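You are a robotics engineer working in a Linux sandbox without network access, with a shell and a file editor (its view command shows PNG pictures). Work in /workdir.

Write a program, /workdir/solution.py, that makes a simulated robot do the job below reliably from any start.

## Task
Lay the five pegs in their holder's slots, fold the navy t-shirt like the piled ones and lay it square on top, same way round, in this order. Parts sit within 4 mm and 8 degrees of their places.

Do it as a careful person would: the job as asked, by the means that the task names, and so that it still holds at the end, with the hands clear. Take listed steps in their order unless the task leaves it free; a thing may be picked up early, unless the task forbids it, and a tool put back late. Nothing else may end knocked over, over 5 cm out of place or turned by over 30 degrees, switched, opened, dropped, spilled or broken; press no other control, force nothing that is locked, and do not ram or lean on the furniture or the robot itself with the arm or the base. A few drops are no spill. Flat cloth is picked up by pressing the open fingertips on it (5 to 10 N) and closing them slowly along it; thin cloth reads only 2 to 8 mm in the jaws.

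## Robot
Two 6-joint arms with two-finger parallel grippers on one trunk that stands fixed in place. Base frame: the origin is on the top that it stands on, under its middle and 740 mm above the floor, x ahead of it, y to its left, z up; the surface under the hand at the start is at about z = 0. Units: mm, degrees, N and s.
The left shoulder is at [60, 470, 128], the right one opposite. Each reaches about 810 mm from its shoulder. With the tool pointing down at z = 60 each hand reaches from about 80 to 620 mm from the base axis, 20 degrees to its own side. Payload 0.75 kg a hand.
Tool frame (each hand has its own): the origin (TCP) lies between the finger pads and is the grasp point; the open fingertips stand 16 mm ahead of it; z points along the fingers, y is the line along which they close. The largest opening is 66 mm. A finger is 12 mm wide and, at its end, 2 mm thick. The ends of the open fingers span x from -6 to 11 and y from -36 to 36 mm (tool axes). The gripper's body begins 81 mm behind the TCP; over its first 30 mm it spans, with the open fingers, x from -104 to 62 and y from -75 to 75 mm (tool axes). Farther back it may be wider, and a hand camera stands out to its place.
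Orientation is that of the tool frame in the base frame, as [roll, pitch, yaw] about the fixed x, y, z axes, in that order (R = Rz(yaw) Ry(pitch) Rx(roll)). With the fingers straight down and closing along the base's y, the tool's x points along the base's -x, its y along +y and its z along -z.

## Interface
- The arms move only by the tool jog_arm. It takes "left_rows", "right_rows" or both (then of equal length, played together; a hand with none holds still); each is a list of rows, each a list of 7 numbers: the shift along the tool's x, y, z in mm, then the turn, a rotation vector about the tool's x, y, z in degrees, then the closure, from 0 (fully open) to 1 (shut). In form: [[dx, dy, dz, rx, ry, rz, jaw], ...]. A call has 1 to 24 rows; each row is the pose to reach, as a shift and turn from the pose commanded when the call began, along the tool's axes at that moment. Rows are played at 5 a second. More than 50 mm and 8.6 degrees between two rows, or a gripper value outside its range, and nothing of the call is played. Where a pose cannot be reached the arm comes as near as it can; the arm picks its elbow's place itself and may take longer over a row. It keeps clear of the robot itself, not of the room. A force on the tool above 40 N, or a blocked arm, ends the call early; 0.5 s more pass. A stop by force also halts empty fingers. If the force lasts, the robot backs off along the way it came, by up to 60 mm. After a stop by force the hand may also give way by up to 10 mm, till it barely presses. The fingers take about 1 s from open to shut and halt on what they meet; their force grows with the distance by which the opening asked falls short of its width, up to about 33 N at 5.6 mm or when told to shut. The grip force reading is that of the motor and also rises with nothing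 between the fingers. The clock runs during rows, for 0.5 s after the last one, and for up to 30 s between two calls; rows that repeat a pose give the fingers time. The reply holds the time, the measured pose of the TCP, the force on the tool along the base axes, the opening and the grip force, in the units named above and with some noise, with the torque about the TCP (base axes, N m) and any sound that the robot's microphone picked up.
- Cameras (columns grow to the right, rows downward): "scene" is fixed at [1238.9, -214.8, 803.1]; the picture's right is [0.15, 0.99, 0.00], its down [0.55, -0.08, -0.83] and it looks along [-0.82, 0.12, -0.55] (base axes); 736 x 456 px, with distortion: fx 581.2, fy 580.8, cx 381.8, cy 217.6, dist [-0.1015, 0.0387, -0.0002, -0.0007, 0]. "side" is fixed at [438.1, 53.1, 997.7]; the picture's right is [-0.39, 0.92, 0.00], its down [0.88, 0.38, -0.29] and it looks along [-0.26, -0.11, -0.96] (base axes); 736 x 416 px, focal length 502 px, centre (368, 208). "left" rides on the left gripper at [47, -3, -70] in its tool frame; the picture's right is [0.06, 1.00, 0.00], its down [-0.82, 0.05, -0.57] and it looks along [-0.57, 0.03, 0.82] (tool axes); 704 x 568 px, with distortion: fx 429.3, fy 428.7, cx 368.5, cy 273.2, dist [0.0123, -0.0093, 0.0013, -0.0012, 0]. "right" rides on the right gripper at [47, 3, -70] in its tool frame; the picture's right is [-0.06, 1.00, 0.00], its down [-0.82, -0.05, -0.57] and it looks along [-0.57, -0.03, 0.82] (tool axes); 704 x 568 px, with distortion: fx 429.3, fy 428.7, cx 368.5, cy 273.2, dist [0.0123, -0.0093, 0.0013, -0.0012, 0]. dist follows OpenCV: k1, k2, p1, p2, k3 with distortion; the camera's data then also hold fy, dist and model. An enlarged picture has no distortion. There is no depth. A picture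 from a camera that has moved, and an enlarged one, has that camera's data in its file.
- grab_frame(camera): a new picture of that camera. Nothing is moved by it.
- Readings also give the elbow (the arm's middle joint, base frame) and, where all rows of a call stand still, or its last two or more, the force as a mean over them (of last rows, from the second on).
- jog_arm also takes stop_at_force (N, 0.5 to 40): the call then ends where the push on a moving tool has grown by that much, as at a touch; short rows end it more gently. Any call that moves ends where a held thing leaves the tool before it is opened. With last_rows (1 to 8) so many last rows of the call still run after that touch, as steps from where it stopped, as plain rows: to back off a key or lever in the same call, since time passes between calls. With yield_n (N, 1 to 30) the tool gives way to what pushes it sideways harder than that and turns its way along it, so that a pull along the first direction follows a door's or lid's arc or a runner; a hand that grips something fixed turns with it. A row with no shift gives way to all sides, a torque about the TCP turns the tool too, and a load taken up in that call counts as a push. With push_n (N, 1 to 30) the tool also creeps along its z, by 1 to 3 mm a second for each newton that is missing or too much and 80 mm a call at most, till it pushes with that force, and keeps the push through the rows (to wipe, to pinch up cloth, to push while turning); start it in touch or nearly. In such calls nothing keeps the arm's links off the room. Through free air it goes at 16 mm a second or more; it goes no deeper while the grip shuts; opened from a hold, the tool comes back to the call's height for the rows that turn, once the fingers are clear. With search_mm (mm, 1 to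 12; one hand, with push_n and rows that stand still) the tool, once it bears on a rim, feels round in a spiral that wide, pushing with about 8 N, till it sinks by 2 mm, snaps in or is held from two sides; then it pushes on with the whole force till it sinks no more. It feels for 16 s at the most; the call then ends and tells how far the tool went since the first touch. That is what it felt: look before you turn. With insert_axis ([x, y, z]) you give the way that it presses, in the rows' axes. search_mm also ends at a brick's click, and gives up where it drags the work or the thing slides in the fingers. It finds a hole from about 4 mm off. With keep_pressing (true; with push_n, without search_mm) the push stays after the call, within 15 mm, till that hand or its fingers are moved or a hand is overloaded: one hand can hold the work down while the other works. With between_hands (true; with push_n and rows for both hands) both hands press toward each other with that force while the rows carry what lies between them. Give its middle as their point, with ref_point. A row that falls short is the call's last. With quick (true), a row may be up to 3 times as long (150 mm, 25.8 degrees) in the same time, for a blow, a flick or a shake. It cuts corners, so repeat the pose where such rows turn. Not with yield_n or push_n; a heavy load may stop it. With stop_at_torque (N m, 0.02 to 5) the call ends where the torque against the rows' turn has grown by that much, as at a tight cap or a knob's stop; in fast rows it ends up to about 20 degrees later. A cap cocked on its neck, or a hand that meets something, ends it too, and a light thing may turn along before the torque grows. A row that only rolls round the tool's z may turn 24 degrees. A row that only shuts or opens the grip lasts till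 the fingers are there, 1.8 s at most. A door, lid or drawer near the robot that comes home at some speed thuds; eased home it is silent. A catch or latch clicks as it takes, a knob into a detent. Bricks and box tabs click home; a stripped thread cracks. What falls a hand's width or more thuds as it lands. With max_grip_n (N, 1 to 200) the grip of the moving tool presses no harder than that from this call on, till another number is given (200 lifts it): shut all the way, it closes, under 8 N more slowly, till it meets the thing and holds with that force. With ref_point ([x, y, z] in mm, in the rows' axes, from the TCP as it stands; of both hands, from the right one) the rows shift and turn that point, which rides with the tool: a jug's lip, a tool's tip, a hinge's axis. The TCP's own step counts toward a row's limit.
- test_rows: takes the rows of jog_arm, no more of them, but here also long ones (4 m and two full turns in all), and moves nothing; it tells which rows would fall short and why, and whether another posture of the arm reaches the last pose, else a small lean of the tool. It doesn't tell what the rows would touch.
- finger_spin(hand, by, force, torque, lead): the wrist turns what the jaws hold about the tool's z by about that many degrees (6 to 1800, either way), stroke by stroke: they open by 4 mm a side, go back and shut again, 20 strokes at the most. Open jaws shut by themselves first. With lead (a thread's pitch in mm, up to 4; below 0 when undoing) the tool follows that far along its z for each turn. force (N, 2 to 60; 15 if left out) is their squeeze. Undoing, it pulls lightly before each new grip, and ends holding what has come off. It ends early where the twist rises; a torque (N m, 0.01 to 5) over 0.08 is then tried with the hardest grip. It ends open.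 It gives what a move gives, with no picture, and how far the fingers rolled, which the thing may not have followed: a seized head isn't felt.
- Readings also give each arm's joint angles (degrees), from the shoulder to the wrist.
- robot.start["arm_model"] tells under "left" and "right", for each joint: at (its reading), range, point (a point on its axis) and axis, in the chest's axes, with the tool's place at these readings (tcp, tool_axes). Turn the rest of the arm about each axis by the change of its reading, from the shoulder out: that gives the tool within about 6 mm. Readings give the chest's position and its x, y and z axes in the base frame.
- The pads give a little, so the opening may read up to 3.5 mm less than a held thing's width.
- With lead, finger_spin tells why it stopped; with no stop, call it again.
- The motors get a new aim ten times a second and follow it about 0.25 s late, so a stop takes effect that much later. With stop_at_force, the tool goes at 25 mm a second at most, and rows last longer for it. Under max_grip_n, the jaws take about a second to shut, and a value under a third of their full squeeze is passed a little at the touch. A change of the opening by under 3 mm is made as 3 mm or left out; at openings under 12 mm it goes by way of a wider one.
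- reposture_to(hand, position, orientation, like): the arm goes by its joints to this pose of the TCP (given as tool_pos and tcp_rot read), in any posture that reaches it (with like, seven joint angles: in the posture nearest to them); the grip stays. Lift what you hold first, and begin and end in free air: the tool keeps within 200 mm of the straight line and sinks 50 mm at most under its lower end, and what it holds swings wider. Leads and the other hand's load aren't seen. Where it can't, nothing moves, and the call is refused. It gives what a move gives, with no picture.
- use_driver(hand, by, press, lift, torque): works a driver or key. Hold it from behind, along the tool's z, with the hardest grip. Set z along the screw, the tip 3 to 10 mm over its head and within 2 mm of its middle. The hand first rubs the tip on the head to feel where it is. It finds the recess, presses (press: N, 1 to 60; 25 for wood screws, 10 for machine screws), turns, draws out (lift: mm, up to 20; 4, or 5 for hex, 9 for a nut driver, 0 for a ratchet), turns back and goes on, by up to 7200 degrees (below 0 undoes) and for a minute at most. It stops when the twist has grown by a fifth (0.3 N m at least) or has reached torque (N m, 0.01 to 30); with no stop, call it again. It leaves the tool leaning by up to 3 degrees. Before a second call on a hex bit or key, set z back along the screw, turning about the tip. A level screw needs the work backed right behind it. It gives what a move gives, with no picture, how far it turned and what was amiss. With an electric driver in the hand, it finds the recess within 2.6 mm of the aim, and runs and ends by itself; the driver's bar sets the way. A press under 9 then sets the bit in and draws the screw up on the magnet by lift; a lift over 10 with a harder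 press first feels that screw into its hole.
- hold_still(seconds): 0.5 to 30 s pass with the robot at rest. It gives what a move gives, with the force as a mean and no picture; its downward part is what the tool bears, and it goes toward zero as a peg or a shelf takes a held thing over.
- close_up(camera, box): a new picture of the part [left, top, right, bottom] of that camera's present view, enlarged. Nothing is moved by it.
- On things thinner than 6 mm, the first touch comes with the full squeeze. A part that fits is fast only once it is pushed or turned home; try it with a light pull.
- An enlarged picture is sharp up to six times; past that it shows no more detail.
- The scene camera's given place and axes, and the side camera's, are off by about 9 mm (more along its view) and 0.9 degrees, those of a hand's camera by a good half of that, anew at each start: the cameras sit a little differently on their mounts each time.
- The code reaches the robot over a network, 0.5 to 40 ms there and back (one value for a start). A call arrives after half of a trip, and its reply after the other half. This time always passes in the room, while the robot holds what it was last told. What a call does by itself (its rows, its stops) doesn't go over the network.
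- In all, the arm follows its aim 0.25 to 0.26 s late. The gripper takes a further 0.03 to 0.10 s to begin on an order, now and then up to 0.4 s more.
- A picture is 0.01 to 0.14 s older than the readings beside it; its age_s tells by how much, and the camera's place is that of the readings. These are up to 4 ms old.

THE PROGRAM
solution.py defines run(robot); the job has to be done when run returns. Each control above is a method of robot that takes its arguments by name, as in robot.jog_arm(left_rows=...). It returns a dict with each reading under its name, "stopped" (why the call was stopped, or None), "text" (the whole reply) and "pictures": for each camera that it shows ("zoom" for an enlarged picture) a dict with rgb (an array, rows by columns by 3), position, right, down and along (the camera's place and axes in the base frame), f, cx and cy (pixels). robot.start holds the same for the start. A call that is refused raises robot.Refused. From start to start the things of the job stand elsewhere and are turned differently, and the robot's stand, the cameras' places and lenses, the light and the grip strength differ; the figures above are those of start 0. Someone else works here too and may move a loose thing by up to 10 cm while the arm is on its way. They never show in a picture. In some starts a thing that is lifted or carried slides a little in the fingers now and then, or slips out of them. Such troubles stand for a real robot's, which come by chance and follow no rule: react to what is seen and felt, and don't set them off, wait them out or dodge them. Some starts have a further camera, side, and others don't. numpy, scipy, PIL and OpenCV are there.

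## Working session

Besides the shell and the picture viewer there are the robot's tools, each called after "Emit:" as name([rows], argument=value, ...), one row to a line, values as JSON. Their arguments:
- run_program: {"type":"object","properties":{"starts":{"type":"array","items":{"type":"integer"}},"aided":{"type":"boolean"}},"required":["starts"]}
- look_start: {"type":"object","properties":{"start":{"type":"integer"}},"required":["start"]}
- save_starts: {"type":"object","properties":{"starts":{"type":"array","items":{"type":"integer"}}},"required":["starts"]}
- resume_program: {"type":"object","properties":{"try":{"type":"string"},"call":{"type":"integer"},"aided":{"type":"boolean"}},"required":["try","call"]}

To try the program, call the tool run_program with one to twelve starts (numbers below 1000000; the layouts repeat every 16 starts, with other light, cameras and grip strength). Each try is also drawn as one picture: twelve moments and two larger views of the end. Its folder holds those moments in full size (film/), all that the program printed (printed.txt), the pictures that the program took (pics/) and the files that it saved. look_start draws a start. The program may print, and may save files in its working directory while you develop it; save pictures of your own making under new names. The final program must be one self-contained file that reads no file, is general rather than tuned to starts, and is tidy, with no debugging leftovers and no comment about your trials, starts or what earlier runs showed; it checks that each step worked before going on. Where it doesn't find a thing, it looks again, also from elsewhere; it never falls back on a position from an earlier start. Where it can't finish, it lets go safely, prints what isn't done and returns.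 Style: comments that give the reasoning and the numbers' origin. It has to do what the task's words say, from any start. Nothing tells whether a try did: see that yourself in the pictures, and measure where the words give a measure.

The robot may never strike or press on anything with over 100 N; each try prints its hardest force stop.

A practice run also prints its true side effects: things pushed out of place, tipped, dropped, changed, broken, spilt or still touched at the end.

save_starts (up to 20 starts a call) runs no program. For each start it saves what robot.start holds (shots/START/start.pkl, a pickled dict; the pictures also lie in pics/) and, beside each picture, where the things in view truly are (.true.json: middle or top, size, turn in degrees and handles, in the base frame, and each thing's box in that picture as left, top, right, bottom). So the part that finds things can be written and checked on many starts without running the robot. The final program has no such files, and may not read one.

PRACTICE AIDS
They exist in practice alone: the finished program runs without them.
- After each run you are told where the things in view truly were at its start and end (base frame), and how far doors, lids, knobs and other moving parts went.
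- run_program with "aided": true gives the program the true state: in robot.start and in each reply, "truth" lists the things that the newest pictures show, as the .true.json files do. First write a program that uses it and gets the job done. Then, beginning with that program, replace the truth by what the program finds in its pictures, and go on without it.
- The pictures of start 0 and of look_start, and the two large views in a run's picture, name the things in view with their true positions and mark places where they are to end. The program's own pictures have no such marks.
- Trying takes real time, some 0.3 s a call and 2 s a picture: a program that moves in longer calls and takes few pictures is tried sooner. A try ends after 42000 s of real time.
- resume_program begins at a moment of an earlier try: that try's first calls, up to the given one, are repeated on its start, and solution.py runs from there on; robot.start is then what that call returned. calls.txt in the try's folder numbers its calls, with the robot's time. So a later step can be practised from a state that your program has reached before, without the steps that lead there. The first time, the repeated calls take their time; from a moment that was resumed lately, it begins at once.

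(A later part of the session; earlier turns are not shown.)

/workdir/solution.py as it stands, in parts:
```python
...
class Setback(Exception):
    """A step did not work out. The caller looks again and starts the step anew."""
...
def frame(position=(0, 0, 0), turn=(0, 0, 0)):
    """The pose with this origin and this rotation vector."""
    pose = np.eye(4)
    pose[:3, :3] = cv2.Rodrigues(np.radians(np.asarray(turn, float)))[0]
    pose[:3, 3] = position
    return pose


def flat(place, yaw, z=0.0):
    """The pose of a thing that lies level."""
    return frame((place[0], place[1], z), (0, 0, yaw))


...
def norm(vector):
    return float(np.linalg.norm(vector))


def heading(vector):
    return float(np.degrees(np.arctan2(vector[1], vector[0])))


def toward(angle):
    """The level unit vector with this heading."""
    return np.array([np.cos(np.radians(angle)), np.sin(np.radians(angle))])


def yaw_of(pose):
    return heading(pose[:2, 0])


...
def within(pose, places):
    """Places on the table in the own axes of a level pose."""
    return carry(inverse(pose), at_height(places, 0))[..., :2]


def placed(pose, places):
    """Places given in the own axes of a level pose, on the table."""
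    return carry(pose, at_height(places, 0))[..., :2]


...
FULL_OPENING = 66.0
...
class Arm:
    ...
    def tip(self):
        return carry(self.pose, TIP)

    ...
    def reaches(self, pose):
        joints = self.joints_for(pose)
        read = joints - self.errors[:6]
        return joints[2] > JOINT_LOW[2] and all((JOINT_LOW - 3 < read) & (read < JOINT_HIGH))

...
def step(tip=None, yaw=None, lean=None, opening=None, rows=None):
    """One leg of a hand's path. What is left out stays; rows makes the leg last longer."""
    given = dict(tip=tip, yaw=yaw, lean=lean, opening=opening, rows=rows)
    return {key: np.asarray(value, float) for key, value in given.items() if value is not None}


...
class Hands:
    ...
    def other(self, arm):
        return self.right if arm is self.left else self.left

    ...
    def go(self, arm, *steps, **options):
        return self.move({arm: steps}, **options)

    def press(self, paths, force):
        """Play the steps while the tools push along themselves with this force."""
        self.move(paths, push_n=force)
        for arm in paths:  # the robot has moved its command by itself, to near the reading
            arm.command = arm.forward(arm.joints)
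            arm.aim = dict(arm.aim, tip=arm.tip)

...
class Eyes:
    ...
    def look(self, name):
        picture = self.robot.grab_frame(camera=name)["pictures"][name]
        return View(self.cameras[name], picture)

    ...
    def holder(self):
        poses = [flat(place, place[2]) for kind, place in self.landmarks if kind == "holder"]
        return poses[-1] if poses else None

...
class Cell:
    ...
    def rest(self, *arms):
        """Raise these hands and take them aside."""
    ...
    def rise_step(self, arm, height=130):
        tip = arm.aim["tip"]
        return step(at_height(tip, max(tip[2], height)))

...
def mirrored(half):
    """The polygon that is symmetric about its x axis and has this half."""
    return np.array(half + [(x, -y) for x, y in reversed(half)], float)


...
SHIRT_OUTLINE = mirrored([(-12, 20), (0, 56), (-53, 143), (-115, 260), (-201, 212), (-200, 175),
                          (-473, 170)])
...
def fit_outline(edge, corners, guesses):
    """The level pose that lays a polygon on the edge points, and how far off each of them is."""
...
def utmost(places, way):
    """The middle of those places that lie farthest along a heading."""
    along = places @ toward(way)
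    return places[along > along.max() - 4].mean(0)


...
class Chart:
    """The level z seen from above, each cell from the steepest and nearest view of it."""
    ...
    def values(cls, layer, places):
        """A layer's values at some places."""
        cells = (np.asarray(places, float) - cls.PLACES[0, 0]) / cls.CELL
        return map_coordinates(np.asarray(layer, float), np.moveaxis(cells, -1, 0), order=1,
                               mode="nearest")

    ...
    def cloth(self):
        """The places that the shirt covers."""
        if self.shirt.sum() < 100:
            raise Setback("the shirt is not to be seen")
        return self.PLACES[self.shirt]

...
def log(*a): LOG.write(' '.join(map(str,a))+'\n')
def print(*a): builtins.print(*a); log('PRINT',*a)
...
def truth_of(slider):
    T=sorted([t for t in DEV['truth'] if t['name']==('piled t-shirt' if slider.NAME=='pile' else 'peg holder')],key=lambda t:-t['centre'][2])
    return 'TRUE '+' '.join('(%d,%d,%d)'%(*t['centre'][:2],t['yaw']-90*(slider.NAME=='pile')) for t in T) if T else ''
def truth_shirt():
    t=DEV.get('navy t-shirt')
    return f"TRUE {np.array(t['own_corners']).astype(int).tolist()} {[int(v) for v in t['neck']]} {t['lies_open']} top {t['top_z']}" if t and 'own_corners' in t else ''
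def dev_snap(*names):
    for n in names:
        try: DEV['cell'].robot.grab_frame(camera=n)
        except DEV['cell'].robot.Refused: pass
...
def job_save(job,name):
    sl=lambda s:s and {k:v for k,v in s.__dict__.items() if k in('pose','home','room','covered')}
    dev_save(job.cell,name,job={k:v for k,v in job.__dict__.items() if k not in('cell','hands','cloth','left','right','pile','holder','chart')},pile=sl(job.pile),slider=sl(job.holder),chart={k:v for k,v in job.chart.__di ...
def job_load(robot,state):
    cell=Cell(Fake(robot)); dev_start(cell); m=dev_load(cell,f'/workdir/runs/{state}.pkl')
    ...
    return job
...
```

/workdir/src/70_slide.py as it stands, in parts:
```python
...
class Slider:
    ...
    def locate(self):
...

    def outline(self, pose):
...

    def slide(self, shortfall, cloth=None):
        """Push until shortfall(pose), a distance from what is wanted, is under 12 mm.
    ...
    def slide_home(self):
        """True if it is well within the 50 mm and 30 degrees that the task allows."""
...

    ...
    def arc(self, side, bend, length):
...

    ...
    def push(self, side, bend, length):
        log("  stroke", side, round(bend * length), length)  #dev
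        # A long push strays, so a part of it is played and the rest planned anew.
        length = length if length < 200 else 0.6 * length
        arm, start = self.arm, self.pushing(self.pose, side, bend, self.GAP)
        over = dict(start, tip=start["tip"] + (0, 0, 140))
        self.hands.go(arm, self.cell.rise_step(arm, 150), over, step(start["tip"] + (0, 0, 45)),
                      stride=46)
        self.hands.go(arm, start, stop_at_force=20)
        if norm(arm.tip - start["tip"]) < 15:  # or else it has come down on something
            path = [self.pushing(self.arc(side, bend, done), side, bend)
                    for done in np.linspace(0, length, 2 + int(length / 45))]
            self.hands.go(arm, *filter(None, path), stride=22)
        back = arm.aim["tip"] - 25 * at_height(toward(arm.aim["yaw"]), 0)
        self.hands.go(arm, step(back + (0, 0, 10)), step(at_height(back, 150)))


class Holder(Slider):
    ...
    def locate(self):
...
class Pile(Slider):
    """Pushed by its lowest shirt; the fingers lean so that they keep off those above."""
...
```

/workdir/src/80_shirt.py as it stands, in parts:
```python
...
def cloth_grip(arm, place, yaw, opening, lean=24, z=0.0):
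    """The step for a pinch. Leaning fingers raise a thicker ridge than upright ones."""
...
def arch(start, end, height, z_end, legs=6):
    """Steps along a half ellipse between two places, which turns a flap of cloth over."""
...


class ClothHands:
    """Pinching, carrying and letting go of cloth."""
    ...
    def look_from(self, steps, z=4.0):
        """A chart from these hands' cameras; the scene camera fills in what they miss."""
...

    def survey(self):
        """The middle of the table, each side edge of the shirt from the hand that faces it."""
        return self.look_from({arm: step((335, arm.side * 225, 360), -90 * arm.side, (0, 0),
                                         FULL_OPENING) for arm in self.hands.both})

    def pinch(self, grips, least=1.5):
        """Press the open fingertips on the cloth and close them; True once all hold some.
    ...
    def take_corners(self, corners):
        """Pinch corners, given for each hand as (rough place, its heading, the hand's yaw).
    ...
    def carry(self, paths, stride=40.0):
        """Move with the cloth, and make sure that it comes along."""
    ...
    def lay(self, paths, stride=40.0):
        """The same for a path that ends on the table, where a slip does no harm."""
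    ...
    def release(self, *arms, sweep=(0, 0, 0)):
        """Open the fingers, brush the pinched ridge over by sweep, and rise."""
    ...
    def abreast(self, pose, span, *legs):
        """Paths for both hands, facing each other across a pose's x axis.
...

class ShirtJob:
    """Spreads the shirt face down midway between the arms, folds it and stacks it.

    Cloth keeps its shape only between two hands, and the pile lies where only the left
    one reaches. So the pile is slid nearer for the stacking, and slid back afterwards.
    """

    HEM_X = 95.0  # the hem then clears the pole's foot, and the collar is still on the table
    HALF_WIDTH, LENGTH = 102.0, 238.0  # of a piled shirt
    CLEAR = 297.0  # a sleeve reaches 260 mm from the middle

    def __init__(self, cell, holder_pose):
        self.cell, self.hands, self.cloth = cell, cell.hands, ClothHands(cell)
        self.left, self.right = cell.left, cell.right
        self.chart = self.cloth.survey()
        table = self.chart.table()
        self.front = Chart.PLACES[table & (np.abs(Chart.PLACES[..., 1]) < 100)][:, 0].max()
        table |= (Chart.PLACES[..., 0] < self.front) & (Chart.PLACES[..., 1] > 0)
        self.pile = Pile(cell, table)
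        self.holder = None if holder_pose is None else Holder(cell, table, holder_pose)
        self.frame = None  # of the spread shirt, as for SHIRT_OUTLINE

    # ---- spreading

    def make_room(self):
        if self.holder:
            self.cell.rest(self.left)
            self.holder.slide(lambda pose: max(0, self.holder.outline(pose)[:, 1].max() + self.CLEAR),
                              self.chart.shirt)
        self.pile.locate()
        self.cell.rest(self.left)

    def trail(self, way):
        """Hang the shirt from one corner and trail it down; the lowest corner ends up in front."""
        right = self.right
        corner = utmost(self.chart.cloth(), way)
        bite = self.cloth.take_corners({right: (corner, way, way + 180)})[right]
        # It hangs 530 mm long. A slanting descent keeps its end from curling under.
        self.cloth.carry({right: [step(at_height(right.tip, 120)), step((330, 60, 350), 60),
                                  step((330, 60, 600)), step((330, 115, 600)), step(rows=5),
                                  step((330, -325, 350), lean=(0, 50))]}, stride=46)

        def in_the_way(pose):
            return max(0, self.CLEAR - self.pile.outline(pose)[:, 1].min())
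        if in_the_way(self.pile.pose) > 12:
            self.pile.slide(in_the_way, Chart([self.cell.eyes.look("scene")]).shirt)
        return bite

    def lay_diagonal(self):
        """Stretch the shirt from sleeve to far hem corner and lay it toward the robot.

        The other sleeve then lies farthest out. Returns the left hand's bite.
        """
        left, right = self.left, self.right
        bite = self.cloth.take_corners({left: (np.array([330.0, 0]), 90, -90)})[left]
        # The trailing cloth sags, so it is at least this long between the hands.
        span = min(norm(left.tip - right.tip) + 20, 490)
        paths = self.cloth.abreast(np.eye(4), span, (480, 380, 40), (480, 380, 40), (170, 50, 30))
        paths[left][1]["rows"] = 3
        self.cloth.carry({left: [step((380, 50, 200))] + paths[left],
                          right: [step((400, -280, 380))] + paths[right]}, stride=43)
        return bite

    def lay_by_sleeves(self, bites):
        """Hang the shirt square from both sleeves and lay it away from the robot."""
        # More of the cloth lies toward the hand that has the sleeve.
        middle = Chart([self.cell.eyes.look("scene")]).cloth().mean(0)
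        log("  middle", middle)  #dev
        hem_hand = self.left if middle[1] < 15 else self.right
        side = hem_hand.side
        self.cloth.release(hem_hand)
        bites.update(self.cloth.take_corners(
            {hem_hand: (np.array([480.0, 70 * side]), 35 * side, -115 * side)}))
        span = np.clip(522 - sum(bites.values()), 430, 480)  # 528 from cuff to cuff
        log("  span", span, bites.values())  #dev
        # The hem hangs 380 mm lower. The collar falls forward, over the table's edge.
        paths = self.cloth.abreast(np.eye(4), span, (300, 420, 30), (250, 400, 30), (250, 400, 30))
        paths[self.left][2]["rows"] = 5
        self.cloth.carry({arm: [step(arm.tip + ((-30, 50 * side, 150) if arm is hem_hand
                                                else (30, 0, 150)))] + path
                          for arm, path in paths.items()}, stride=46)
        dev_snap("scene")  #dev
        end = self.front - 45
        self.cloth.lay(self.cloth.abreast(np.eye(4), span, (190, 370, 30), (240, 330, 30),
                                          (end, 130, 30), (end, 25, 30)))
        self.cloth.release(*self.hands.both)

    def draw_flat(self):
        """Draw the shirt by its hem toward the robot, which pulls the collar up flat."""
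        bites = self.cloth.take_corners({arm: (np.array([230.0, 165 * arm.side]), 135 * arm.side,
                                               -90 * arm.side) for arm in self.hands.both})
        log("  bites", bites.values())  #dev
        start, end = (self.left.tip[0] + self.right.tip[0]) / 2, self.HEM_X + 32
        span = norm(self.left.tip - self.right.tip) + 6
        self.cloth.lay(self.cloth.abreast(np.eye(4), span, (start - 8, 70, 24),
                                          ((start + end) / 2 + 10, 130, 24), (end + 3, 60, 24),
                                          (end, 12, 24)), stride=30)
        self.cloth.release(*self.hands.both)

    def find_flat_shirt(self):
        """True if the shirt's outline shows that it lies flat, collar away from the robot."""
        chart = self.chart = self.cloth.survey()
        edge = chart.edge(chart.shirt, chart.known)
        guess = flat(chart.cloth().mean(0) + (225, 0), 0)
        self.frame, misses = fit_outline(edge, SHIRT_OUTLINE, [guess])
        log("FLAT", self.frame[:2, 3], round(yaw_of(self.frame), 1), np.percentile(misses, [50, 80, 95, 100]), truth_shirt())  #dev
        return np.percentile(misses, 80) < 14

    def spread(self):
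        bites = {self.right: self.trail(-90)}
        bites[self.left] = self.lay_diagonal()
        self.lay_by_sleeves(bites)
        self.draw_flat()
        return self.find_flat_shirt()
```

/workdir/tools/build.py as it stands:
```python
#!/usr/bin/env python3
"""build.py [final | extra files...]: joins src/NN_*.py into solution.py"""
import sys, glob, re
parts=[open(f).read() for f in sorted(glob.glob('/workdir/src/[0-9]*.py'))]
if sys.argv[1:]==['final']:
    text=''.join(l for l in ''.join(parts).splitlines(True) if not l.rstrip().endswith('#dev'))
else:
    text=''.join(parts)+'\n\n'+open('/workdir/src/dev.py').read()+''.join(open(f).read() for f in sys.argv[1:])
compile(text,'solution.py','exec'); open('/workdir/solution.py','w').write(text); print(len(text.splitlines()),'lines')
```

View /workdir/v/m.png

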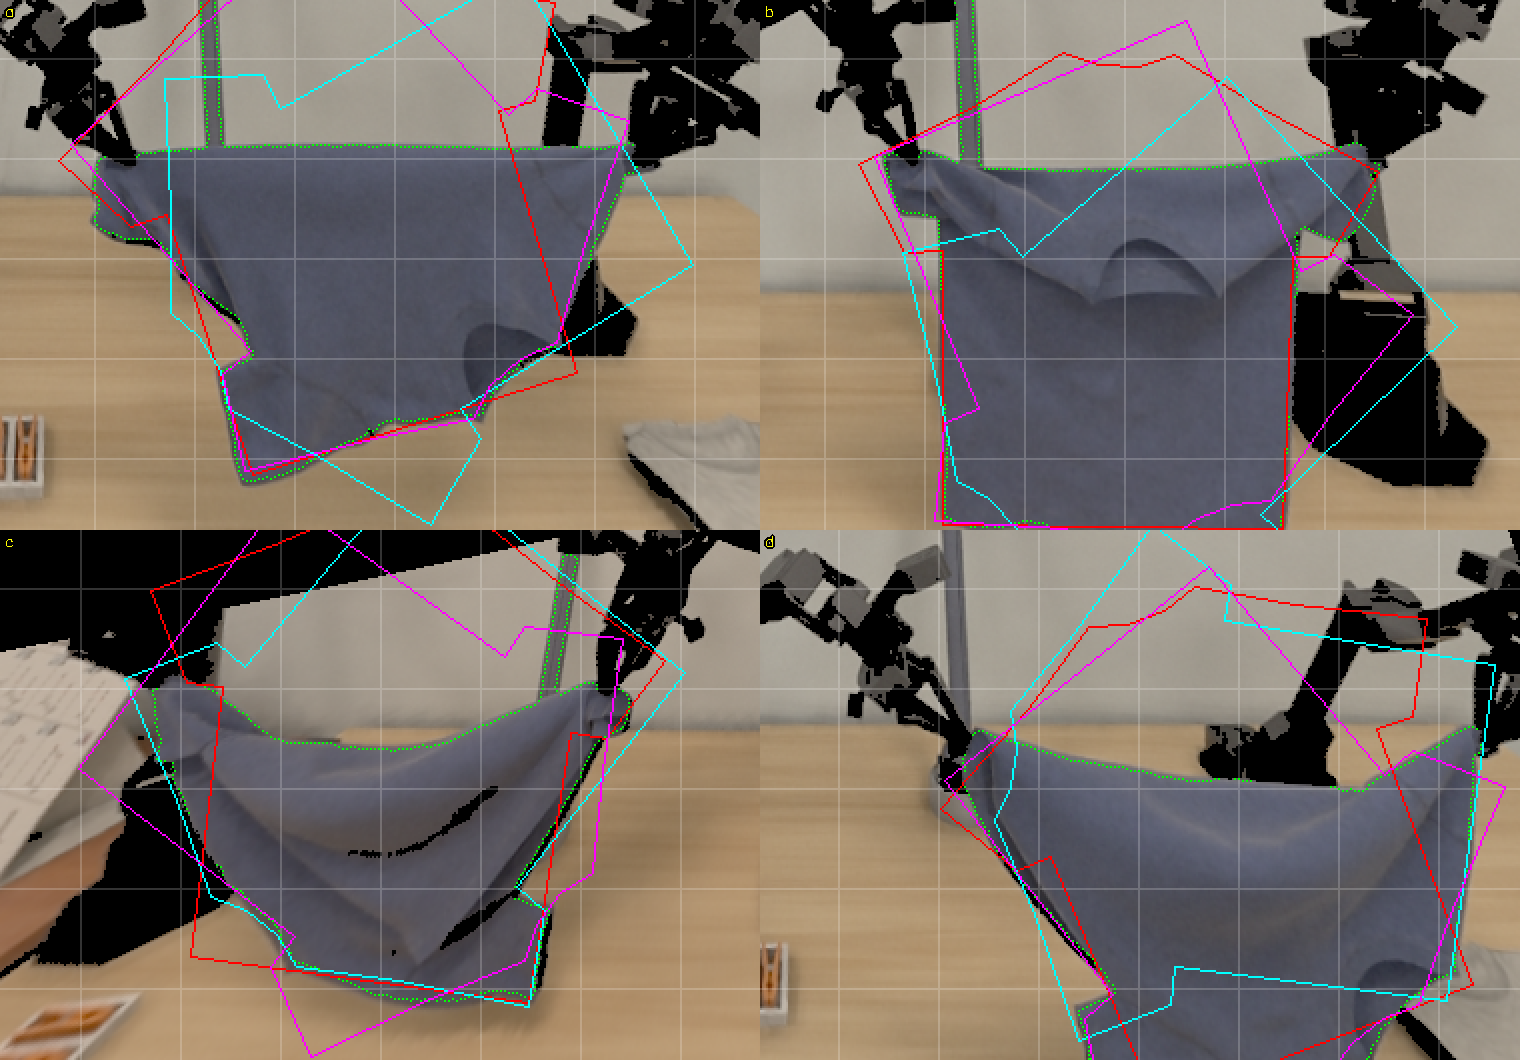

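```bash
cd /workdir && python3 - <<'E'
p='src/80_shirt.py'; s=open(p).read()
head=s[:s.index('class ShirtJob:')]
head=head.replace('''    def survey(self):
        """The middle of the table, each side edge of the shirt from the hand that faces it."""
        return self.look_from({arm: step((335, arm.side * 225, 360), -90 * arm.side, (0, 0),
                                         FULL_OPENING) for arm in self.hands.both})
''','''    def survey_step(self, arm):
        return step((335, arm.side * 225, 360), -90 * arm.side, (0, 0), FULL_OPENING)

    def survey(self, z=4.0):
        """The middle of the table, each side edge of the shirt from the hand that faces it."""
        return self.look_from({arm: self.survey_step(arm) for arm in self.hands.both}, z)
''')
body='''class ShirtJob:
    """Spreads the shirt face down midway between the arms, folds it and stacks it.

    Cloth keeps its shape only between two hands, and the pile lies where only the left
    one reaches. So the pile is slid nearer for the stacking, and slid back afterwards.
    """

    HEM_X = 95.0  # the hem then clears the pole's foot, and the collar is still on the table
    HALF_WIDTH, LENGTH = 104.0, 238.0  # of a piled shirt
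    CLEAR = 297.0  # a sleeve reaches 260 mm from the middle

    def __init__(self, cell, holder_pose):
        self.cell, self.hands, self.cloth = cell, cell.hands, ClothHands(cell)
        self.left, self.right = cell.left, cell.right
        self.chart = self.cloth.survey()
        table = self.chart.table()
        self.front = Chart.PLACES[table & (np.abs(Chart.PLACES[..., 1]) < 100)][:, 0].max()
        table |= (Chart.PLACES[..., 0] < self.front) & (Chart.PLACES[..., 1] > 0)
        self.pile = Pile(cell, table)
        self.holder = None if holder_pose is None else Holder(cell, table, holder_pose)
        self.frame = None  # of the spread shirt, as for SHIRT_OUTLINE

    def make_room(self):
        if self.holder:
            self.cell.rest(self.left)
            self.holder.slide(lambda pose: max(0, self.holder.outline(pose)[:, 1].max() + self.CLEAR),
                              self.chart.shirt)
        self.pile.locate()
        self.cell.rest(self.left)

    # ---- spreading

    def spread(self, way):
        """Lay the shirt flat, beginning with the corner that lies farthest along a heading."""
        bites = self.cloth.take_corners({self.right: (utmost(self.chart.cloth(), way), way, way + 180)})
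        free, hem_hand = self.left, None
        for _ in range(6):
            if hem_hand:  # laid from sleeve and hem corner, it has its other sleeve farthest out
                place, way, yaw = (480, 70), 35, -115
            else:
                self.trail(self.hands.other(free))
                place, way, yaw = (330, 30), 90, -90
            side = free.side
            bites.update(self.cloth.take_corners(
                {free: (np.multiply(place, (1.0, side)), way * side, yaw * side)}))
            span = np.clip(522 - sum(bites.values()), 430, 480)  # 528 from cuff to cuff
            log("  span", span, bites.values())  #dev
            turn = self.hang_between(span)
            if turn is not None and abs(turn) < 30:
                self.lay_away(span)
                return self.draw_flat()
            hem_hand = turn and (self.left if turn < 0 else self.right)
            self.lay_back(span + 25 * bool(hem_hand))
            free = hem_hand or self.hands.other(free)
            self.cloth.release(free)
        raise Setback("the shirt's sleeves are not to be found")

    def trail(self, arm):
        """Hang the shirt from one hand and trail it down; its lowest corner ends up in front."""
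        side = arm.side
        # It hangs some 520 mm long. A slanting descent keeps its end from curling under.
        self.cloth.carry({arm: [self.cell.rise_step(arm, 120),
                                step((330, -60 * side, 350), -60 * side, (0, 0)),
                                step((330, -100 * side, 600)), step(rows=5),
                                step((330, -100 * side, 550)),
                                step((330, 325 * side, 350), lean=(0, -50 * side))]}, stride=46)

        def in_the_way(pose):
            return max(0, self.CLEAR - self.pile.outline(pose)[:, 1].min())
        if arm is self.right and in_the_way(self.pile.pose) > 12:
            self.pile.slide(in_the_way, Chart([self.cell.eyes.look("scene")]).shirt)

    def hang_between(self, span):
        """Stretch the shirt between the hands, and see from its outline how it hangs.

        Returns its turn: about 0 from both sleeves, -140 with a hem corner in the left
        hand, 140 with one in the right hand, and None if it is none of these.
        """
        x, z = 250, 420  # the hem hangs 370 mm below the sleeves
        paths = self.cloth.abreast(np.eye(4), span, (x + 40, z, 30), (x, z, 30))
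        self.cloth.carry({arm: [step(arm.tip + (0, 0, 40)), *path, step(rows=5)]
                          for arm, path in paths.items()}, stride=46)
        upright = Chart([self.cell.eyes.look("scene")], 0, frame((x, 0, 0), (0, -90, 0)))
        edge = upright.edge(upright.shirt, upright.known)
        edge = edge[edge[:, 0] < z - 110]  # higher up, what lies above the hands folds over
        if len(edge) < 40:
            return None
        pose, misses = fit_outline(edge, SHIRT_OUTLINE, [
            flat((z, 0), turn) @ flat(origin, 0)
            for turn, origin in ((0, (125, 0)), (-140, (294, -45)), (140, (294, 45)))])
        log("HANG", round(yaw_of(pose)), np.minimum(misses, 40).mean().round(1), len(edge), truth_shirt())  #dev
        return yaw_of(pose) if np.minimum(misses, 40).mean() < 10 else None

    def lay_back(self, span):
        """Lay the hanging shirt toward the robot."""
        paths = self.cloth.abreast(np.eye(4), span, (480, 400, 40), (480, 380, 40), (170, 50, 30))
        paths[self.left][1]["rows"] = 4
        self.cloth.carry(paths, stride=43)

    def lay_away(self, span):
        """Lay it away from the robot, hem first. The collar falls over the table's edge."""
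        end = self.front - 45
        self.cloth.lay(self.cloth.abreast(np.eye(4), span, (190, 370, 30), (240, 330, 30),
                                          (end, 130, 30), (end, 25, 30)))
        self.cloth.release(*self.hands.both)

    def draw_flat(self):
        """Draw the shirt by its hem toward the robot, which pulls the collar up flat."""
        self.cloth.take_corners({arm: (np.array([230.0, 165 * arm.side]), 135 * arm.side,
                                       -90 * arm.side) for arm in self.hands.both})
        start, end = (self.left.tip[0] + self.right.tip[0]) / 2, self.HEM_X + 32
        span = norm(self.left.tip - self.right.tip) + 6
        self.cloth.lay(self.cloth.abreast(np.eye(4), span, (start - 8, 70, 24),
                                          ((start + end) / 2 + 10, 130, 24), (end + 3, 60, 24),
                                          (end, 12, 24)), stride=30)
        self.cloth.release(*self.hands.both)
        self.frame = flat((self.HEM_X + 473, 0), 0)
        self.check(SHIRT_OUTLINE, 4, 20, "the shirt does not lie flat")

    def check(self, outline, z, tolerance, complaint):
        """Find the shirt's frame anew; nine tenths of its edge have to fit this outline."""
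        self.chart = self.cloth.survey(z)
        edge = self.chart.edge(self.chart.shirt, self.chart.known)
        if len(edge) < 80:
            raise Setback("the shirt is not to be seen")
        self.frame, misses = fit_outline(edge, outline, [self.frame])
        log("CHECK", self.frame[:2, 3], round(yaw_of(self.frame), 1), np.percentile(misses, [50, 80, 90, 100]), truth_shirt())  #dev
        if np.percentile(misses, 90) > tolerance:
            raise Setback(complaint)

    # ---- folding; places are in the shirt's frame

    def border(self, place, way):
        """Where the cloth ends, going from a place along a heading."""
        places = within(self.frame @ flat(place, way), self.chart.cloth())
        along = places[np.abs(places[:, 1]) < 4, 0]
        return place + along.max(initial=0) * toward(way)

    def neck(self):
        return within(self.frame, self.chart.cloth())[:, 0].max()

    def take(self, places, yaws, opening, lean=24, z=0.0, least=1.5):
        """Pinch at each hand's place. Returns the places at which they have the cloth."""
        grips = {arm: cloth_grip(arm, placed(self.frame, place), yaw_of(self.frame) + yaw,
                                 opening, lean, z) for (arm, place), yaw in zip(places.items(), yaws)}
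        if not self.cloth.pinch(grips, least):
            raise Setback("the shirt's edge cannot be picked up")
        return {arm: within(self.frame, arm.tip) for arm in places}

    def turn_in(self, arm, edge, yaw, bite, x_end, height, z_end, sweep):
        """Turn a side edge over, so that the fold runs at a piled shirt's half width.

        One finger comes down 9 mm outside the edge and the other bite inside it.
        The leaning fingertips slide some 6 mm forward as they press.
        """
        side = arm.side
        self.take({arm: edge - (0, side * (bite - 9) / 2) - 6 * toward(yaw)}, [yaw], bite + 9,
                  least=0.8)
        end = placed(self.frame, (x_end, side * (2 * self.HALF_WIDTH + bite) - edge[1]))
        self.cloth.lay({arm: arch(arm.tip, end, height, z_end)}, stride=28)
        self.cloth.release(arm, sweep=-side * sweep * self.frame[:3, 1])
        self.hands.go(arm, self.cloth.survey_step(arm), stride=46)

    def fold_sides(self):
        """The sleeves go first, since a hem corner that is turned in drags its sleeve along."""
        for arm, z_end, sweep in ((self.right, 14, 40), (self.left, 24, 0)):
            cuff = self.border(np.array([-158.0, 0]), 90 * arm.side)
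            log("  cuff", cuff)  #dev
            self.turn_in(arm, cuff, 0, 32, -160, 95, z_end, sweep)
        self.chart = self.cloth.survey()
        places = within(self.frame, self.chart.cloth())
        corners = {arm: utmost(places, 125 * arm.side) for arm in self.hands.both}
        hem = self.border(np.array([-400.0, 0]), 180)[0]
        middle = np.mean(list(corners.values()), axis=0) * (0, 1)
        log("  hem corners", corners.values(), hem, truth_shirt())  #dev
        self.frame = self.frame @ flat(middle, 0)
        for arm, corner in corners.items():
            self.turn_in(arm, corner - middle + (10, 0), 180, 26, hem + 25, 65, 14, 36)
        strip = mirrored([(-12, 20), (0, 56), (-30, self.HALF_WIDTH), (-473, self.HALF_WIDTH)])
        self.check(strip, 9, 22, "the shirt's sides are not folded straight")

    def end_grips(self, x, inset):
        """Places on both side edges, inset from the end that lies toward the robot from x."""
        ends = {arm: self.border(np.array([x, 70.0 * arm.side]), 180) for arm in self.hands.both}
        return {arm: self.border(end + (25, 0), 90 * arm.side) - (25 - inset, 4 * arm.side)
                for arm, end in ends.items()}

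    def fold_in_half(self):
        """Lay the hem over onto the collar, taut between the hands."""
        fold = self.neck() - self.LENGTH - 8  # the bend takes up 8 mm
        held = self.take(self.end_grips(-400, 20), (-90, 90), 44, lean=32)
        log("  held", held.values(), fold)  #dev
        # The cloth is mirrored from the inner finger, which came down 22 mm farther in.
        self.cloth.lay({arm: arch(arm.tip, placed(self.frame, (2 * fold - x - 22, y + 7 * arm.side)),
                                  150, 26, 8) for arm, (x, y) in held.items()}, stride=35)
        self.cloth.release(*self.hands.both, sweep=35 * self.frame[:3, 0])
        self.check(self.packet, 14, 22, "the shirt is not folded square")

    @property
    def packet(self):
        return mirrored([(-8, 20), (0, 56), (-20, self.HALF_WIDTH), (-self.LENGTH, self.HALF_WIDTH)])

    # ---- stacking

    def fetch_pile(self):
        def out_of_reach(pose):
            # The right hand ends at the far right corner; leaning, it reaches 745 mm.
            far = norm(placed(pose, (80, -95)) - self.right.shoulder[:2])
            return (max(0, far - 728) + 3 * max(0, abs(yaw_of(pose) + 5) - 17)
                    + max(0, 295 - pose[0, 3]))
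        self.cell.rest(self.right)
        if self.pile.slide(out_of_reach, self.chart.shirt) > 45:
            raise Setback("the pile cannot be brought within reach of both hands")
        self.check(self.packet, 14, 22, "the shirt is not folded square")

    def stack(self):
        """Lift the packet by its fold and lay it collar first on the pile, which turns it over."""
        grips, neck = self.end_grips(-150, 14), self.neck()
        held = self.take(grips, (-90, 90), 52, lean=20, z=3, least=3)
        middle, span = np.mean(list(held.values()), axis=0), norm(self.left.tip - self.right.tip) + 6
        length = neck - np.mean([x for x, _ in grips.values()]) + 14
        log("  held", held.values(), length, span)  #dev
        # Going toward the collar as it rises peels the packet off the table.
        lift = self.cloth.abreast(self.frame @ flat(middle, 0), span, (25, 90, 20), (90, 200, 20),
                                  (110, 280, 20), (60, 320, 20))
        # The fold ends 38 mm beyond the fingers; the collar touches with the hands at this height.
        end, touch = length / 2 - 38, Pile.TOP + length - 35
        onto = self.pile.pose @ flat((0, middle[1]), 0)
        hang = self.cloth.abreast(onto, span, (-length / 2 - 18, touch + 65, 20))
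        self.cloth.carry({arm: [*lift[arm], *hang[arm], step(rows=3)] for arm in held}, stride=35)
        dev_snap("scene")  #dev
        self.cloth.lay(self.cloth.abreast(onto, span, (-length / 2 - 16, touch + 27, 20),
                                          (-length / 2 + 24, touch, 20), (end - 62, 125, 20),
                                          (end - 17, 75, 20), (end, 56, 20)), stride=28)
        self.cloth.release(*self.hands.both)
        self.pile.covered = True
        self.cell.rest(self.right)
        laid_on = self.pile.pose
        self.pile.locate()
        places = within(laid_on, Chart([self.pile.view], Pile.TOP + 12).cloth())
        log("STACK", places.min(0), places.max(0), truth_shirt(), truth_of(self.pile))  #dev

    def tidy(self):
        """Slide back what was slid aside. Returns the names of what is not back."""
        missing = []
        for slider in filter(None, (self.pile, self.holder)):
            self.cell.rest(self.hands.other(slider.arm))
            if not slider.slide_home():
                missing.append(slider.NAME)
        return missing


'''
open(p,'w').write(head+body)
p='src/70_slide.py'; s=open(p).read()
s=s.replace('''            self.hands.go(arm, *filter(None, path), stride=22)
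''','''            self.hands.go(arm, *filter(None, path), stride=22)
            self.pose = self.arc(side, bend, length)
''')
open(p,'w').write(s)
E
cat > exp/f2.py <<'E'
def stages(job,first='spread'):
    S=[('room',job.make_room),('spread',lambda:job.spread(-90)),('sides',job.fold_sides),('half',job.fold_in_half),('fetch',job.fetch_pile),('stack',job.stack),('tidy',lambda:print('not back',job.tidy()))]
    for name,f in S[[n for n,_ in S].index(first):]:
        log('==== STAGE',name)
        try: f()
        except Setback as e:
            print('SETBACK',name,e); job_save(job,name+'_bad'); return
        job_save(job,name)
    job.cell.rest(*job.hands.both)
E
cat > exp/r.py <<'E'
def run(robot):
    job=job_load(robot,'035_start1/room'); job.holder.pose=flat((288,-362),98); stages(job,'spread')
E
python3 tools/build.py exp/f2.py exp/r.py && python3 -m pyflakes solution.py | head
```

```text
2164 lines
python3.13: No module named pyflakes
```

Emit:
resume_program(try="035_start1", call=221, aided=true)

```text
start 1: the program ran to its end; ended at 518 s after 76 calls; force stops 0; side effects: none; picture: runs/036_start1/film.png
truly, at the start (base frame, mm): peg holder middle [268.0, -224.0, 8.0], turned 96.0 degrees; line peg middle [431.0, 0.0, 8.0], turned -111.0 degrees; line peg middle [474.0, 152.0, 8.0], turned 52.0 degrees; line peg middle [394.0, -98.0, 8.0], turned 116.0 degrees; line peg middle [315.0, -74.0, 8.0], turned 49.0 degrees; line peg middle [301.0, 66.0, 8.0], turned -68.0 degrees; navy t-shirt middle [316.0, 247.0, 26.0], its own corners (two of the hem, then the upper outer ends) [[371.0, 268.0, 6.0], [344.0, 222.0, 2.0], [307.0, 281.0, 1.0], [312.0, 101.0, 7.0]], the middle of its top edge [274.0, 210.0, 2.0], 20%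 lying open
truly, at the end (base frame, mm): peg holder middle [288.0, -362.0, 8.0], turned 98.0 degrees; line peg middle [354.0, -351.0, 14.0], turned -82.0 degrees; line peg middle [289.0, -360.0, 14.0], turned 98.0 degrees; line peg middle [221.0, -370.0, 14.0], turned 96.0 degrees; line peg middle [255.0, -365.0, 14.0], turned 97.0 degrees; line peg middle [321.0, -356.0, 14.0], turned -82.0 degrees; navy t-shirt middle [330.0, 8.0, 7.0], its own corners (two of the hem, then the upper outer ends) [[99.0, -168.0, 3.0], [116.0, 168.0, 1.0], [484.0, 229.0, 13.0], [462.0, -241.0, 6.0]], the middle of its top edge [493.0, 28.0, 2.0], 83% lying open
solution.py:1450: RuntimeWarning: overflow encountered in multiply
  return cls.CELL * (inside - outside)
SETBACK spread the shirt does not lie flat
```

```bash
cd /workdir && grep -v "^    pic\|^friction" runs/036_start1/log.txt | cut -c1-175; python3 tools/pic.py 036_start1 1 100 0-999; ls runs/036_start1/*.jpg | xargs -n1 basename | tr '\n' ' '
```

```text
==== STAGE spread
    t=345.3 w=18 #222 n=11 r tip=[315.9  31.5 147.3] miss=[ 0.2 -0.   4.2] F=[-3.4 -5.1 -1.6] w=66.1
  corner right [322.   97.2] [320.6 101.2] TRUE [[371, 268, 6], [344, 222, 2], [307, 281, 1], [312, 101, 7]] [274, 210, 2] 0.2 top 80.0
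    t=347.5 w=22 #225 n=7 r tip=[326.1 127.4  19.8] miss=[0.1 1.4 3.8] F=[0.6 0.8 1.4] w=46.3
    t=348.3 w=25 #226 n=1 r tip=[326.  127.6  10.9] miss=[-0.   1.6  3.9] F=[0.6 1.3 0.8] w=46.3
    t=360.2 w=97 #227 n=6 r tip=[326.3 145.8   6.1] miss=[ 0.3 19.8 -0.9] F=[-4.2 -7.4  9.4] w=5.8
  pinch [('right', 5.8, array([326.3, 145.8,   6.1]), array([ 0.3, 19.8]), 28)]
    t=365.7 w=138 #228 n=24 r tip=[327.9 102.  598.6] miss=[-2.1  2.  -1.4] F=[-2.  -5.5 -5. ] w=3.1
    t=370.6 w=179 #229 n=22 r tip=[ 327.5 -323.7  347.2] miss=[-2.5  1.3 -2.8] F=[ 4.1 -0.3  1.9] w=3.1
    t=374.3 w=201 #230 n=16 l tip=[329.2  84.4 150.5] miss=[-0.8  2.9 -0.8] F=[-3.5  4.8 -2.6] w=65.9
  corner left [330.  30.] [ 307.6 -195.6] TRUE [[356, -335, 144], [342, -335, 24], [358, -209, 1], [314, -333, 343]] [281, -350, 109] 0.12 top 358.0
    t=376.5 w=217 #233 n=7 l tip=[289.8 -68.9 172.8] miss=[-1.1  1.4  0.2] F=[-1.8  1.6  0. ] w=65.9
  corner left [ 307.6 -195.6] [ 311.4 -195.3] TRUE [[356, -335, 144], [342, -335, 24], [358, -209, 1], [314, -333, 343]] [281, -350, 109] 0.12 top 358.0
    t=379.0 w=233 #236 n=8 l tip=[ 309.1 -210.9   13.4] miss=[-2.9  1.1 -2.6] F=[ 1.7 -0.9  1.6] w=46.3
    t=379.7 w=238 #237 n=1 l tip=[ 310.6 -212.8    8.8] miss=[-1.4 -0.8  1.8] F=[-2.9  8.4  2.2] w=46.3
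    t=382.6 w=257 #238 n=6 l tip=[ 317.8 -226.5    8.4] miss=[  5.8 -14.5   1.4] F=[0.  2.3 7. ] w=15.8 !! None ['left hand out of reach, approached as far as the arm can: row
  pinch [('left', 15.8, array([ 317.8, -226.5,    8.4]), array([  5.8, -14.5]), 44)]
  span 445.18202793610294 dict_values([44.98234911484339, 31.835622949053665])
    t=387.4 w=291 #239 n=21 l tip=[251.9 215.9 423.2] miss=[ 1.9 -6.7  3.2] F=[ 3.  -5.   4.5] w=4.0
    t=387.4 w=291 #239 n=21 r tip=[ 250.5 -216.5  419.7] miss=[ 0.5  6.1 -0.3] F=[2.8 5.3 3.1] w=3.1
HANG -125 10.5 109 TRUE [[251, -157, 222], [277, -12, 150], [267, 238, 390], [245, -235, 417]] [222, 37, 342] 0.16 top 450.0
    t=392.4 w=321 #241 n=21 l tip=[168.9 221.2  53.2] miss=[-1.1 -1.4  3.2] F=[ 1.1 -4.1  1.2] w=4.0
    t=392.4 w=321 #241 n=21 r tip=[ 169.6 -220.    50.3] miss=[-0.4  2.6  0.3] F=[-0.4  3.6  1.7] w=3.1
    t=394.3 w=331 #242 n=6 r tip=[ 170.9 -221.6  120.5] miss=[0.9 1.  0.5] F=[ 0.7  0.  -2.3] w=43.7
    t=399.8 w=357 #243 n=24 l tip=[ 331.1 -103.   552.8] miss=[ 1.1 -9.7 -5.5] F=[ 3.4 -7.4  5.1] w=4.1
    t=405.2 w=382 #244 n=24 l tip=[329.5 282.8 370.9] miss=[-0.5 -3.5  2.7] F=[ 3.9 -0.9  1.1] w=4.1
    t=405.9 w=385 #245 n=1 l tip=[330.9 322.1 352.1] miss=[ 0.9 -2.9  2.1] F=[3.6 0.4 1.6] w=4.0
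    t=408.3 w=394 #246 n=9 r tip=[329.6 -83.3 155.5] miss=[-0.4 -1.8  4.2] F=[-2.4 -5.7 -1.6] w=65.9
  corner right [330. -30.] [339.   65.2] TRUE [[345, 65, 2], [363, 331, 2], [321, 350, 318], [248, 167, 1]] [332, 305, 179] 0.19 top 373.0
    t=410.0 w=403 #249 n=5 r tip=[331.2   7.9 151.9] miss=[-4.3  1.2  4.4] F=[-4.7 -9.1 -2.8] w=65.9
  corner right [339.   65.2] [342.4  67.3] TRUE [[345, 65, 2], [363, 331, 2], [321, 350, 318], [248, 167, 1]] [332, 305, 179] 0.19 top 373.0
    t=412.0 w=414 #252 n=6 r tip=[341.2  96.7  16.7] miss=[-2.8 -1.3  0.7] F=[-0.3  0.1  1.7] w=46.3
    t=412.7 w=418 #253 n=1 r tip=[342.9  98.9   9. ] miss=[-1.1  0.9  2. ] F=[-3.5 -6.1  1.5] w=46.3
    t=420.5 w=455 #254 n=6 r tip=[347.6 110.    5.7] miss=[ 3.6 12.  -1.3] F=[-3.  -7.3  8.6] w=5.8
  pinch [('right', 5.8, array([347.6, 110. ,   5.7]), array([ 3.6, 12. ]), 24)]
  span 447.1383574826405 dict_values([43.02601956830583, 31.835622949053665])
    t=425.0 w=479 #255 n=20 l tip=[252.9 218.8 423.4] miss=[ 2.9 -4.8  3.4] F=[ 3.8 -2.2  3.2] w=4.0
    t=425.0 w=479 #255 n=20 r tip=[ 246.6 -223.3  419.7] miss=[-3.4  0.2 -0.3] F=[0.9 1.4 2.3] w=3.8
HANG 131 20.1 164 TRUE [[250, -257, 421], [272, -58, 165], [267, 252, 391], [233, -66, 79]] [264, 165, 246] 0.2 top 447.0
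    t=430.1 w=506 #257 n=21 l tip=[170.  225.1  52.2] miss=[0.  1.5 2.2] F=[0.8 0.7 1.5] w=4.0
    t=430.1 w=506 #257 n=21 r tip=[ 166.1 -223.4   46.8] miss=[-3.9  0.1 -3.2] F=[ 0.7 -0.4  1.7] w=3.8
    t=432.2 w=517 #258 n=6 l tip=[170.9 221.6 123.8] miss=[ 0.9 -1.9  3.8] F=[ 0.1  1.1 -2. ] w=43.9
    t=437.7 w=550 #259 n=24 r tip=[325.4  98.7 549.8] miss=[-4.6  5.4 -8.5] F=[3.9 9.  5.3] w=3.6
    t=443.0 w=581 #260 n=24 r tip=[ 328.  -286.9  367.6] miss=[-2.  -0.5 -0.6] F=[2.8 0.5 2. ] w=3.6
    t=443.7 w=586 #261 n=1 r tip=[ 327.6 -324.8  348.6] miss=[-2.4  0.2 -1.4] F=[3.9 0.6 0.6] w=3.6
    t=446.1 w=599 #262 n=9 l tip=[330.6  82.  157.5] miss=[0.6 0.5 6.2] F=[-3.6  5.6 -2.5] w=65.9
  corner left [330.  30.] [333.    2.2] TRUE [[314, -350, 341], [325, -355, 49], [328, 10, 10], [286, -209, 12]] [391, -101, 2] 0.22 top 359.0
    t=448.1 w=612 #265 n=6 l tip=[313.8  -7.9  18.5] miss=[-0.2  2.1  2.5] F=[-0.4 -0.3  1.5] w=46.3
    t=448.8 w=616 #266 n=1 l tip=[313.8  -8.3   9.4] miss=[-0.2  1.7  2.4] F=[ 0.3 -0.3  2.9] w=46.3
    t=456.7 w=665 #267 n=6 l tip=[320.6 -19.8   5.8] miss=[ 6.6 -9.8 -1.2] F=[-1.7  4.2  9.1] w=6.1
  pinch [('left', 6.1, array([320.6, -19.8,   5.8]), array([ 6.6, -9.8]), 24)]
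  span 453.66539647463344 dict_values([43.02601956830583, 25.30858395706075])
    t=460.9 w=689 #268 n=18 l tip=[254.4 226.1 417.2] miss=[ 4.4 -0.7 -2.8] F=[ 2.3 -1.9  3.8] w=3.2
    t=460.9 w=689 #268 n=18 r tip=[ 246.3 -224.6  419.7] miss=[-3.7  2.2 -0.3] F=[2.3 1.4 1.6] w=3.6
HANG 131 6.4 164 TRUE [[248, -258, 420], [286, -67, 161], [255, 246, 412], [251, -115, 61]] [252, 147, 174] 0.23 top 435.0
    t=465.8 w=722 #270 n=21 l tip=[169.  240.1  46.2] miss=[-1.   0.8 -3.8] F=[1.4 0.2 0.5] w=3.2
    t=465.8 w=722 #270 n=21 r tip=[ 166.2 -237.2   47.3] miss=[-3.8  2.1 -2.7] F=[0.6 0.7 1.5] w=3.6
    t=467.8 w=734 #271 n=6 r tip=[ 167.1 -238.8  120.4] miss=[-2.9  0.5  0.4] F=[ 0.6  0.4 -1.6] w=44.1
    t=470.5 w=749 #272 n=11 r tip=[ 492.6 -122.1  152.7] miss=[-3.7  0.2  3. ] F=[-6.7 -6.2 -2.6] w=66.1
  corner right [480. -70.] [ 451.2 -127.2] TRUE [[172, -276, 2], [384, -61, 16], [169, 258, 41], [450, -118, 1]] [370, 151, 2] 0.54 top 60.0
    t=472.2 w=760 #275 n=5 r tip=[ 472.6 -171.   145.7] miss=[-0.3  2.9 -5.6] F=[6.6 5.5 1.4] w=66.1
  corner right [ 451.2 -127.2] [ 450.9 -127.9] TRUE [[172, -276, 2], [384, -61, 16], [168, 258, 41], [450, -118, 1]] [370, 151, 2] 0.54 top 59.0
    t=474.1 w=771 #278 n=6 r tip=[ 425.1 -118.5   18.6] miss=[-2.9  1.5  2.6] F=[0.1 0.2 1.3] w=45.9
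    t=474.9 w=775 #279 n=1 r tip=[ 425.3 -118.7    8.6] miss=[-2.7  1.3  1.6] F=[0.3 1.3 1.4] w=45.9
    t=482.0 w=826 #280 n=6 r tip=[ 428.1 -110.     5.1] miss=[ 0.1 10.  -1.9] F=[-2.8 -2.7  8.9] w=5.6
  pinch [('right', 5.6, array([ 428.1, -110. ,    5.1]), array([ 0.1, 10. ]), 24)]
  span 467.7818587544898 dict_values([28.909557288449445, 25.30858395706075])
    t=486.1 w=852 #281 n=18 l tip=[252.7 230.2 415.9] miss=[ 2.7 -3.7 -4.1] F=[ 2.6 -1.5  2.2] w=3.2
    t=486.1 w=852 #281 n=18 r tip=[ 249.2 -231.6  419.3] miss=[-0.8  2.3 -0.7] F=[1.4 1.4 1.6] w=5.2
HANG 3 4.7 172 TRUE [[274, -197, 68], [267, 147, 59], [254, 250, 411], [253, -245, 410]] [279, 14, 308] 0.14 top 435.0
    t=490.0 w=875 #283 n=16 l tip=[529.4 230.8  20.4] miss=[ 0.4 -3.1 -4.6] F=[ 0.5 -0.5  0.7] w=3.2
    t=490.0 w=875 #283 n=16 r tip=[ 527.7 -230.    26.8] miss=[-1.3  3.9  1.8] F=[-0.4  0.4  1.3] w=5.0
    t=491.9 w=886 #284 n=6 l tip=[525.9 231.3  88.3] miss=[-3.1 -2.6 -6.7] F=[ 0.2 -0.3 -2.6] w=43.9
    t=491.9 w=886 #284 n=6 r tip=[ 527.5 -231.2   93. ] miss=[-1.5  2.7 -2. ] F=[ 0.8  0.1 -2.3] w=43.7
    t=494.4 w=890 #285 n=10 l tip=[229.3 216.9 146.2] miss=[-0.7  0.4 -5.1] F=[ 0.8 -0.7 -1.1] w=65.5
    t=494.4 w=890 #285 n=10 r tip=[ 229.1 -215.   148.6] miss=[-0.9  1.5 -2.7] F=[ 0.9  1.2 -1.2] w=66.1
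  corner left [230. 165.] [214.5 139.8] TRUE [[225, -204, 2], [213, 146, 4], [546, 250, 6], [553, -245, 7]] [517, 15, 2] 0.75 top 34.0
  corner right [ 230. -165.] [ 224.5 -201.8] TRUE [[225, -204, 2], [213, 146, 4], [546, 250, 6], [553, -245, 7]] [517, 15, 2] 0.75 top 34.0
    t=496.5 w=894 #289 n=6 l tip=[236.6 130.9  11.4] miss=[-3.4  0.9 -4.6] F=[ 0.2 -1.2  2.2] w=46.1
    t=496.5 w=894 #289 n=6 r tip=[ 246.6 -193.5   15.4] miss=[-3.4 -1.5 -0.6] F=[-0.3  0.8  2.2] w=46.1
    t=497.2 w=898 #290 n=1 l tip=[239.1 128.5   5. ] miss=[-0.9 -1.5 -2. ] F=[-2.1 -1.   5.5] w=46.1
    t=497.2 w=898 #290 n=1 r tip=[ 249.8 -192.5    6.1] miss=[-0.2 -0.5 -0.9] F=[-2.  -1.5  2.3] w=46.1
    t=510.1 w=984 #291 n=6 l tip=[240.9 123.3   4.7] miss=[ 0.9 -6.7 -2.3] F=[-1.8  2.2  9.9] w=6.7
    t=510.1 w=984 #291 n=6 r tip=[ 251.7 -183.8    4. ] miss=[ 1.7  8.2 -3. ] F=[-1.7 -2.  10.3] w=6.7
  pinch [('left', 6.7, array([240.9, 123.3,   4.7]), array([ 0.9, -6.7]), 24), ('right', 6.7, array([ 251.7, -183.8,    4. ]), array([1.7, 8.2]), 24)]
    t=513.3 w=1003 #292 n=12 l tip=[129.2 160.3   7.5] miss=[ 2.2  3.7 -4.5] F=[ 0.6 -0.4  2.3] w=3.4
    t=513.3 w=1003 #292 n=12 r tip=[ 125.7 -157.8    8.7] miss=[-1.3 -1.1 -3.3] F=[0.  0.1 2. ] w=3.2
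    t=515.4 w=1012 #293 n=6 l tip=[128.3 157.   81.5] miss=[ 1.3  0.3 -0.5] F=[ 0.3 -0.3 -1.4] w=43.9
    t=515.4 w=1012 #293 n=6 r tip=[ 127.6 -158.3   81.2] miss=[ 0.6 -1.7 -0.8] F=[-0.1  0.1 -2. ] w=43.6
    t=518.1 w=1013 #294 n=11 l tip=[333.3 224.4 358.1] miss=[-1.7 -0.6 -1.9] F=[-3.4  3.5 -4.9] w=65.9
    t=518.1 w=1013 #294 n=11 r tip=[ 331.2 -228.3  360.5] miss=[-3.8 -3.3  0.5] F=[-2.9 -2.7 -4.9] w=63.4
CHECK [565.4   3. ] -0.3 [ 4.3 23.7 38.9 66.8] TRUE [[99, -168, 3], [116, 168, 1], [484, 229, 13], [462, -241, 6]] [493, 28, 2] 0.83 top 46.0
PRINT SETBACK spread the shirt does not lie flat
SAVED spread_bad after call 297
[223, 224, 231, 232, 234, 235, 240, 247, 248, 250, 251, 256, 263, 264, 269, 273, 274, 276, 277, 282, 286, 287, 288, 295, 296, 297]
chart_224_01.jpg chart_232_02.jpg chart_235_03.jpg chart_240_04.jpg chart_248_05.jpg chart_251_06.jpg chart_256_07.jpg chart_264_08.jpg chart_269_09.jpg chart_274_10.jpg chart_277_11.jpg chart_282_12.jpg chart_288_13.jpg chart_297_14.jpg 
```

```bash
cd /workdir
python3 tools/pic.py 036_start1 4 470 231 232 235 240 247 248 256 263 269 273 282 286 287 295 296 297; cp v/m.png v/a.png; python3 tools/mont.py v/b.png 2 900 runs/036_start1/chart_{240,256,269,282,288,297}*.jpg
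```

```text
[231, 232, 235, 240, 247, 248, 256, 263, 269, 273, 282, 286, 287, 295, 296, 297]
```

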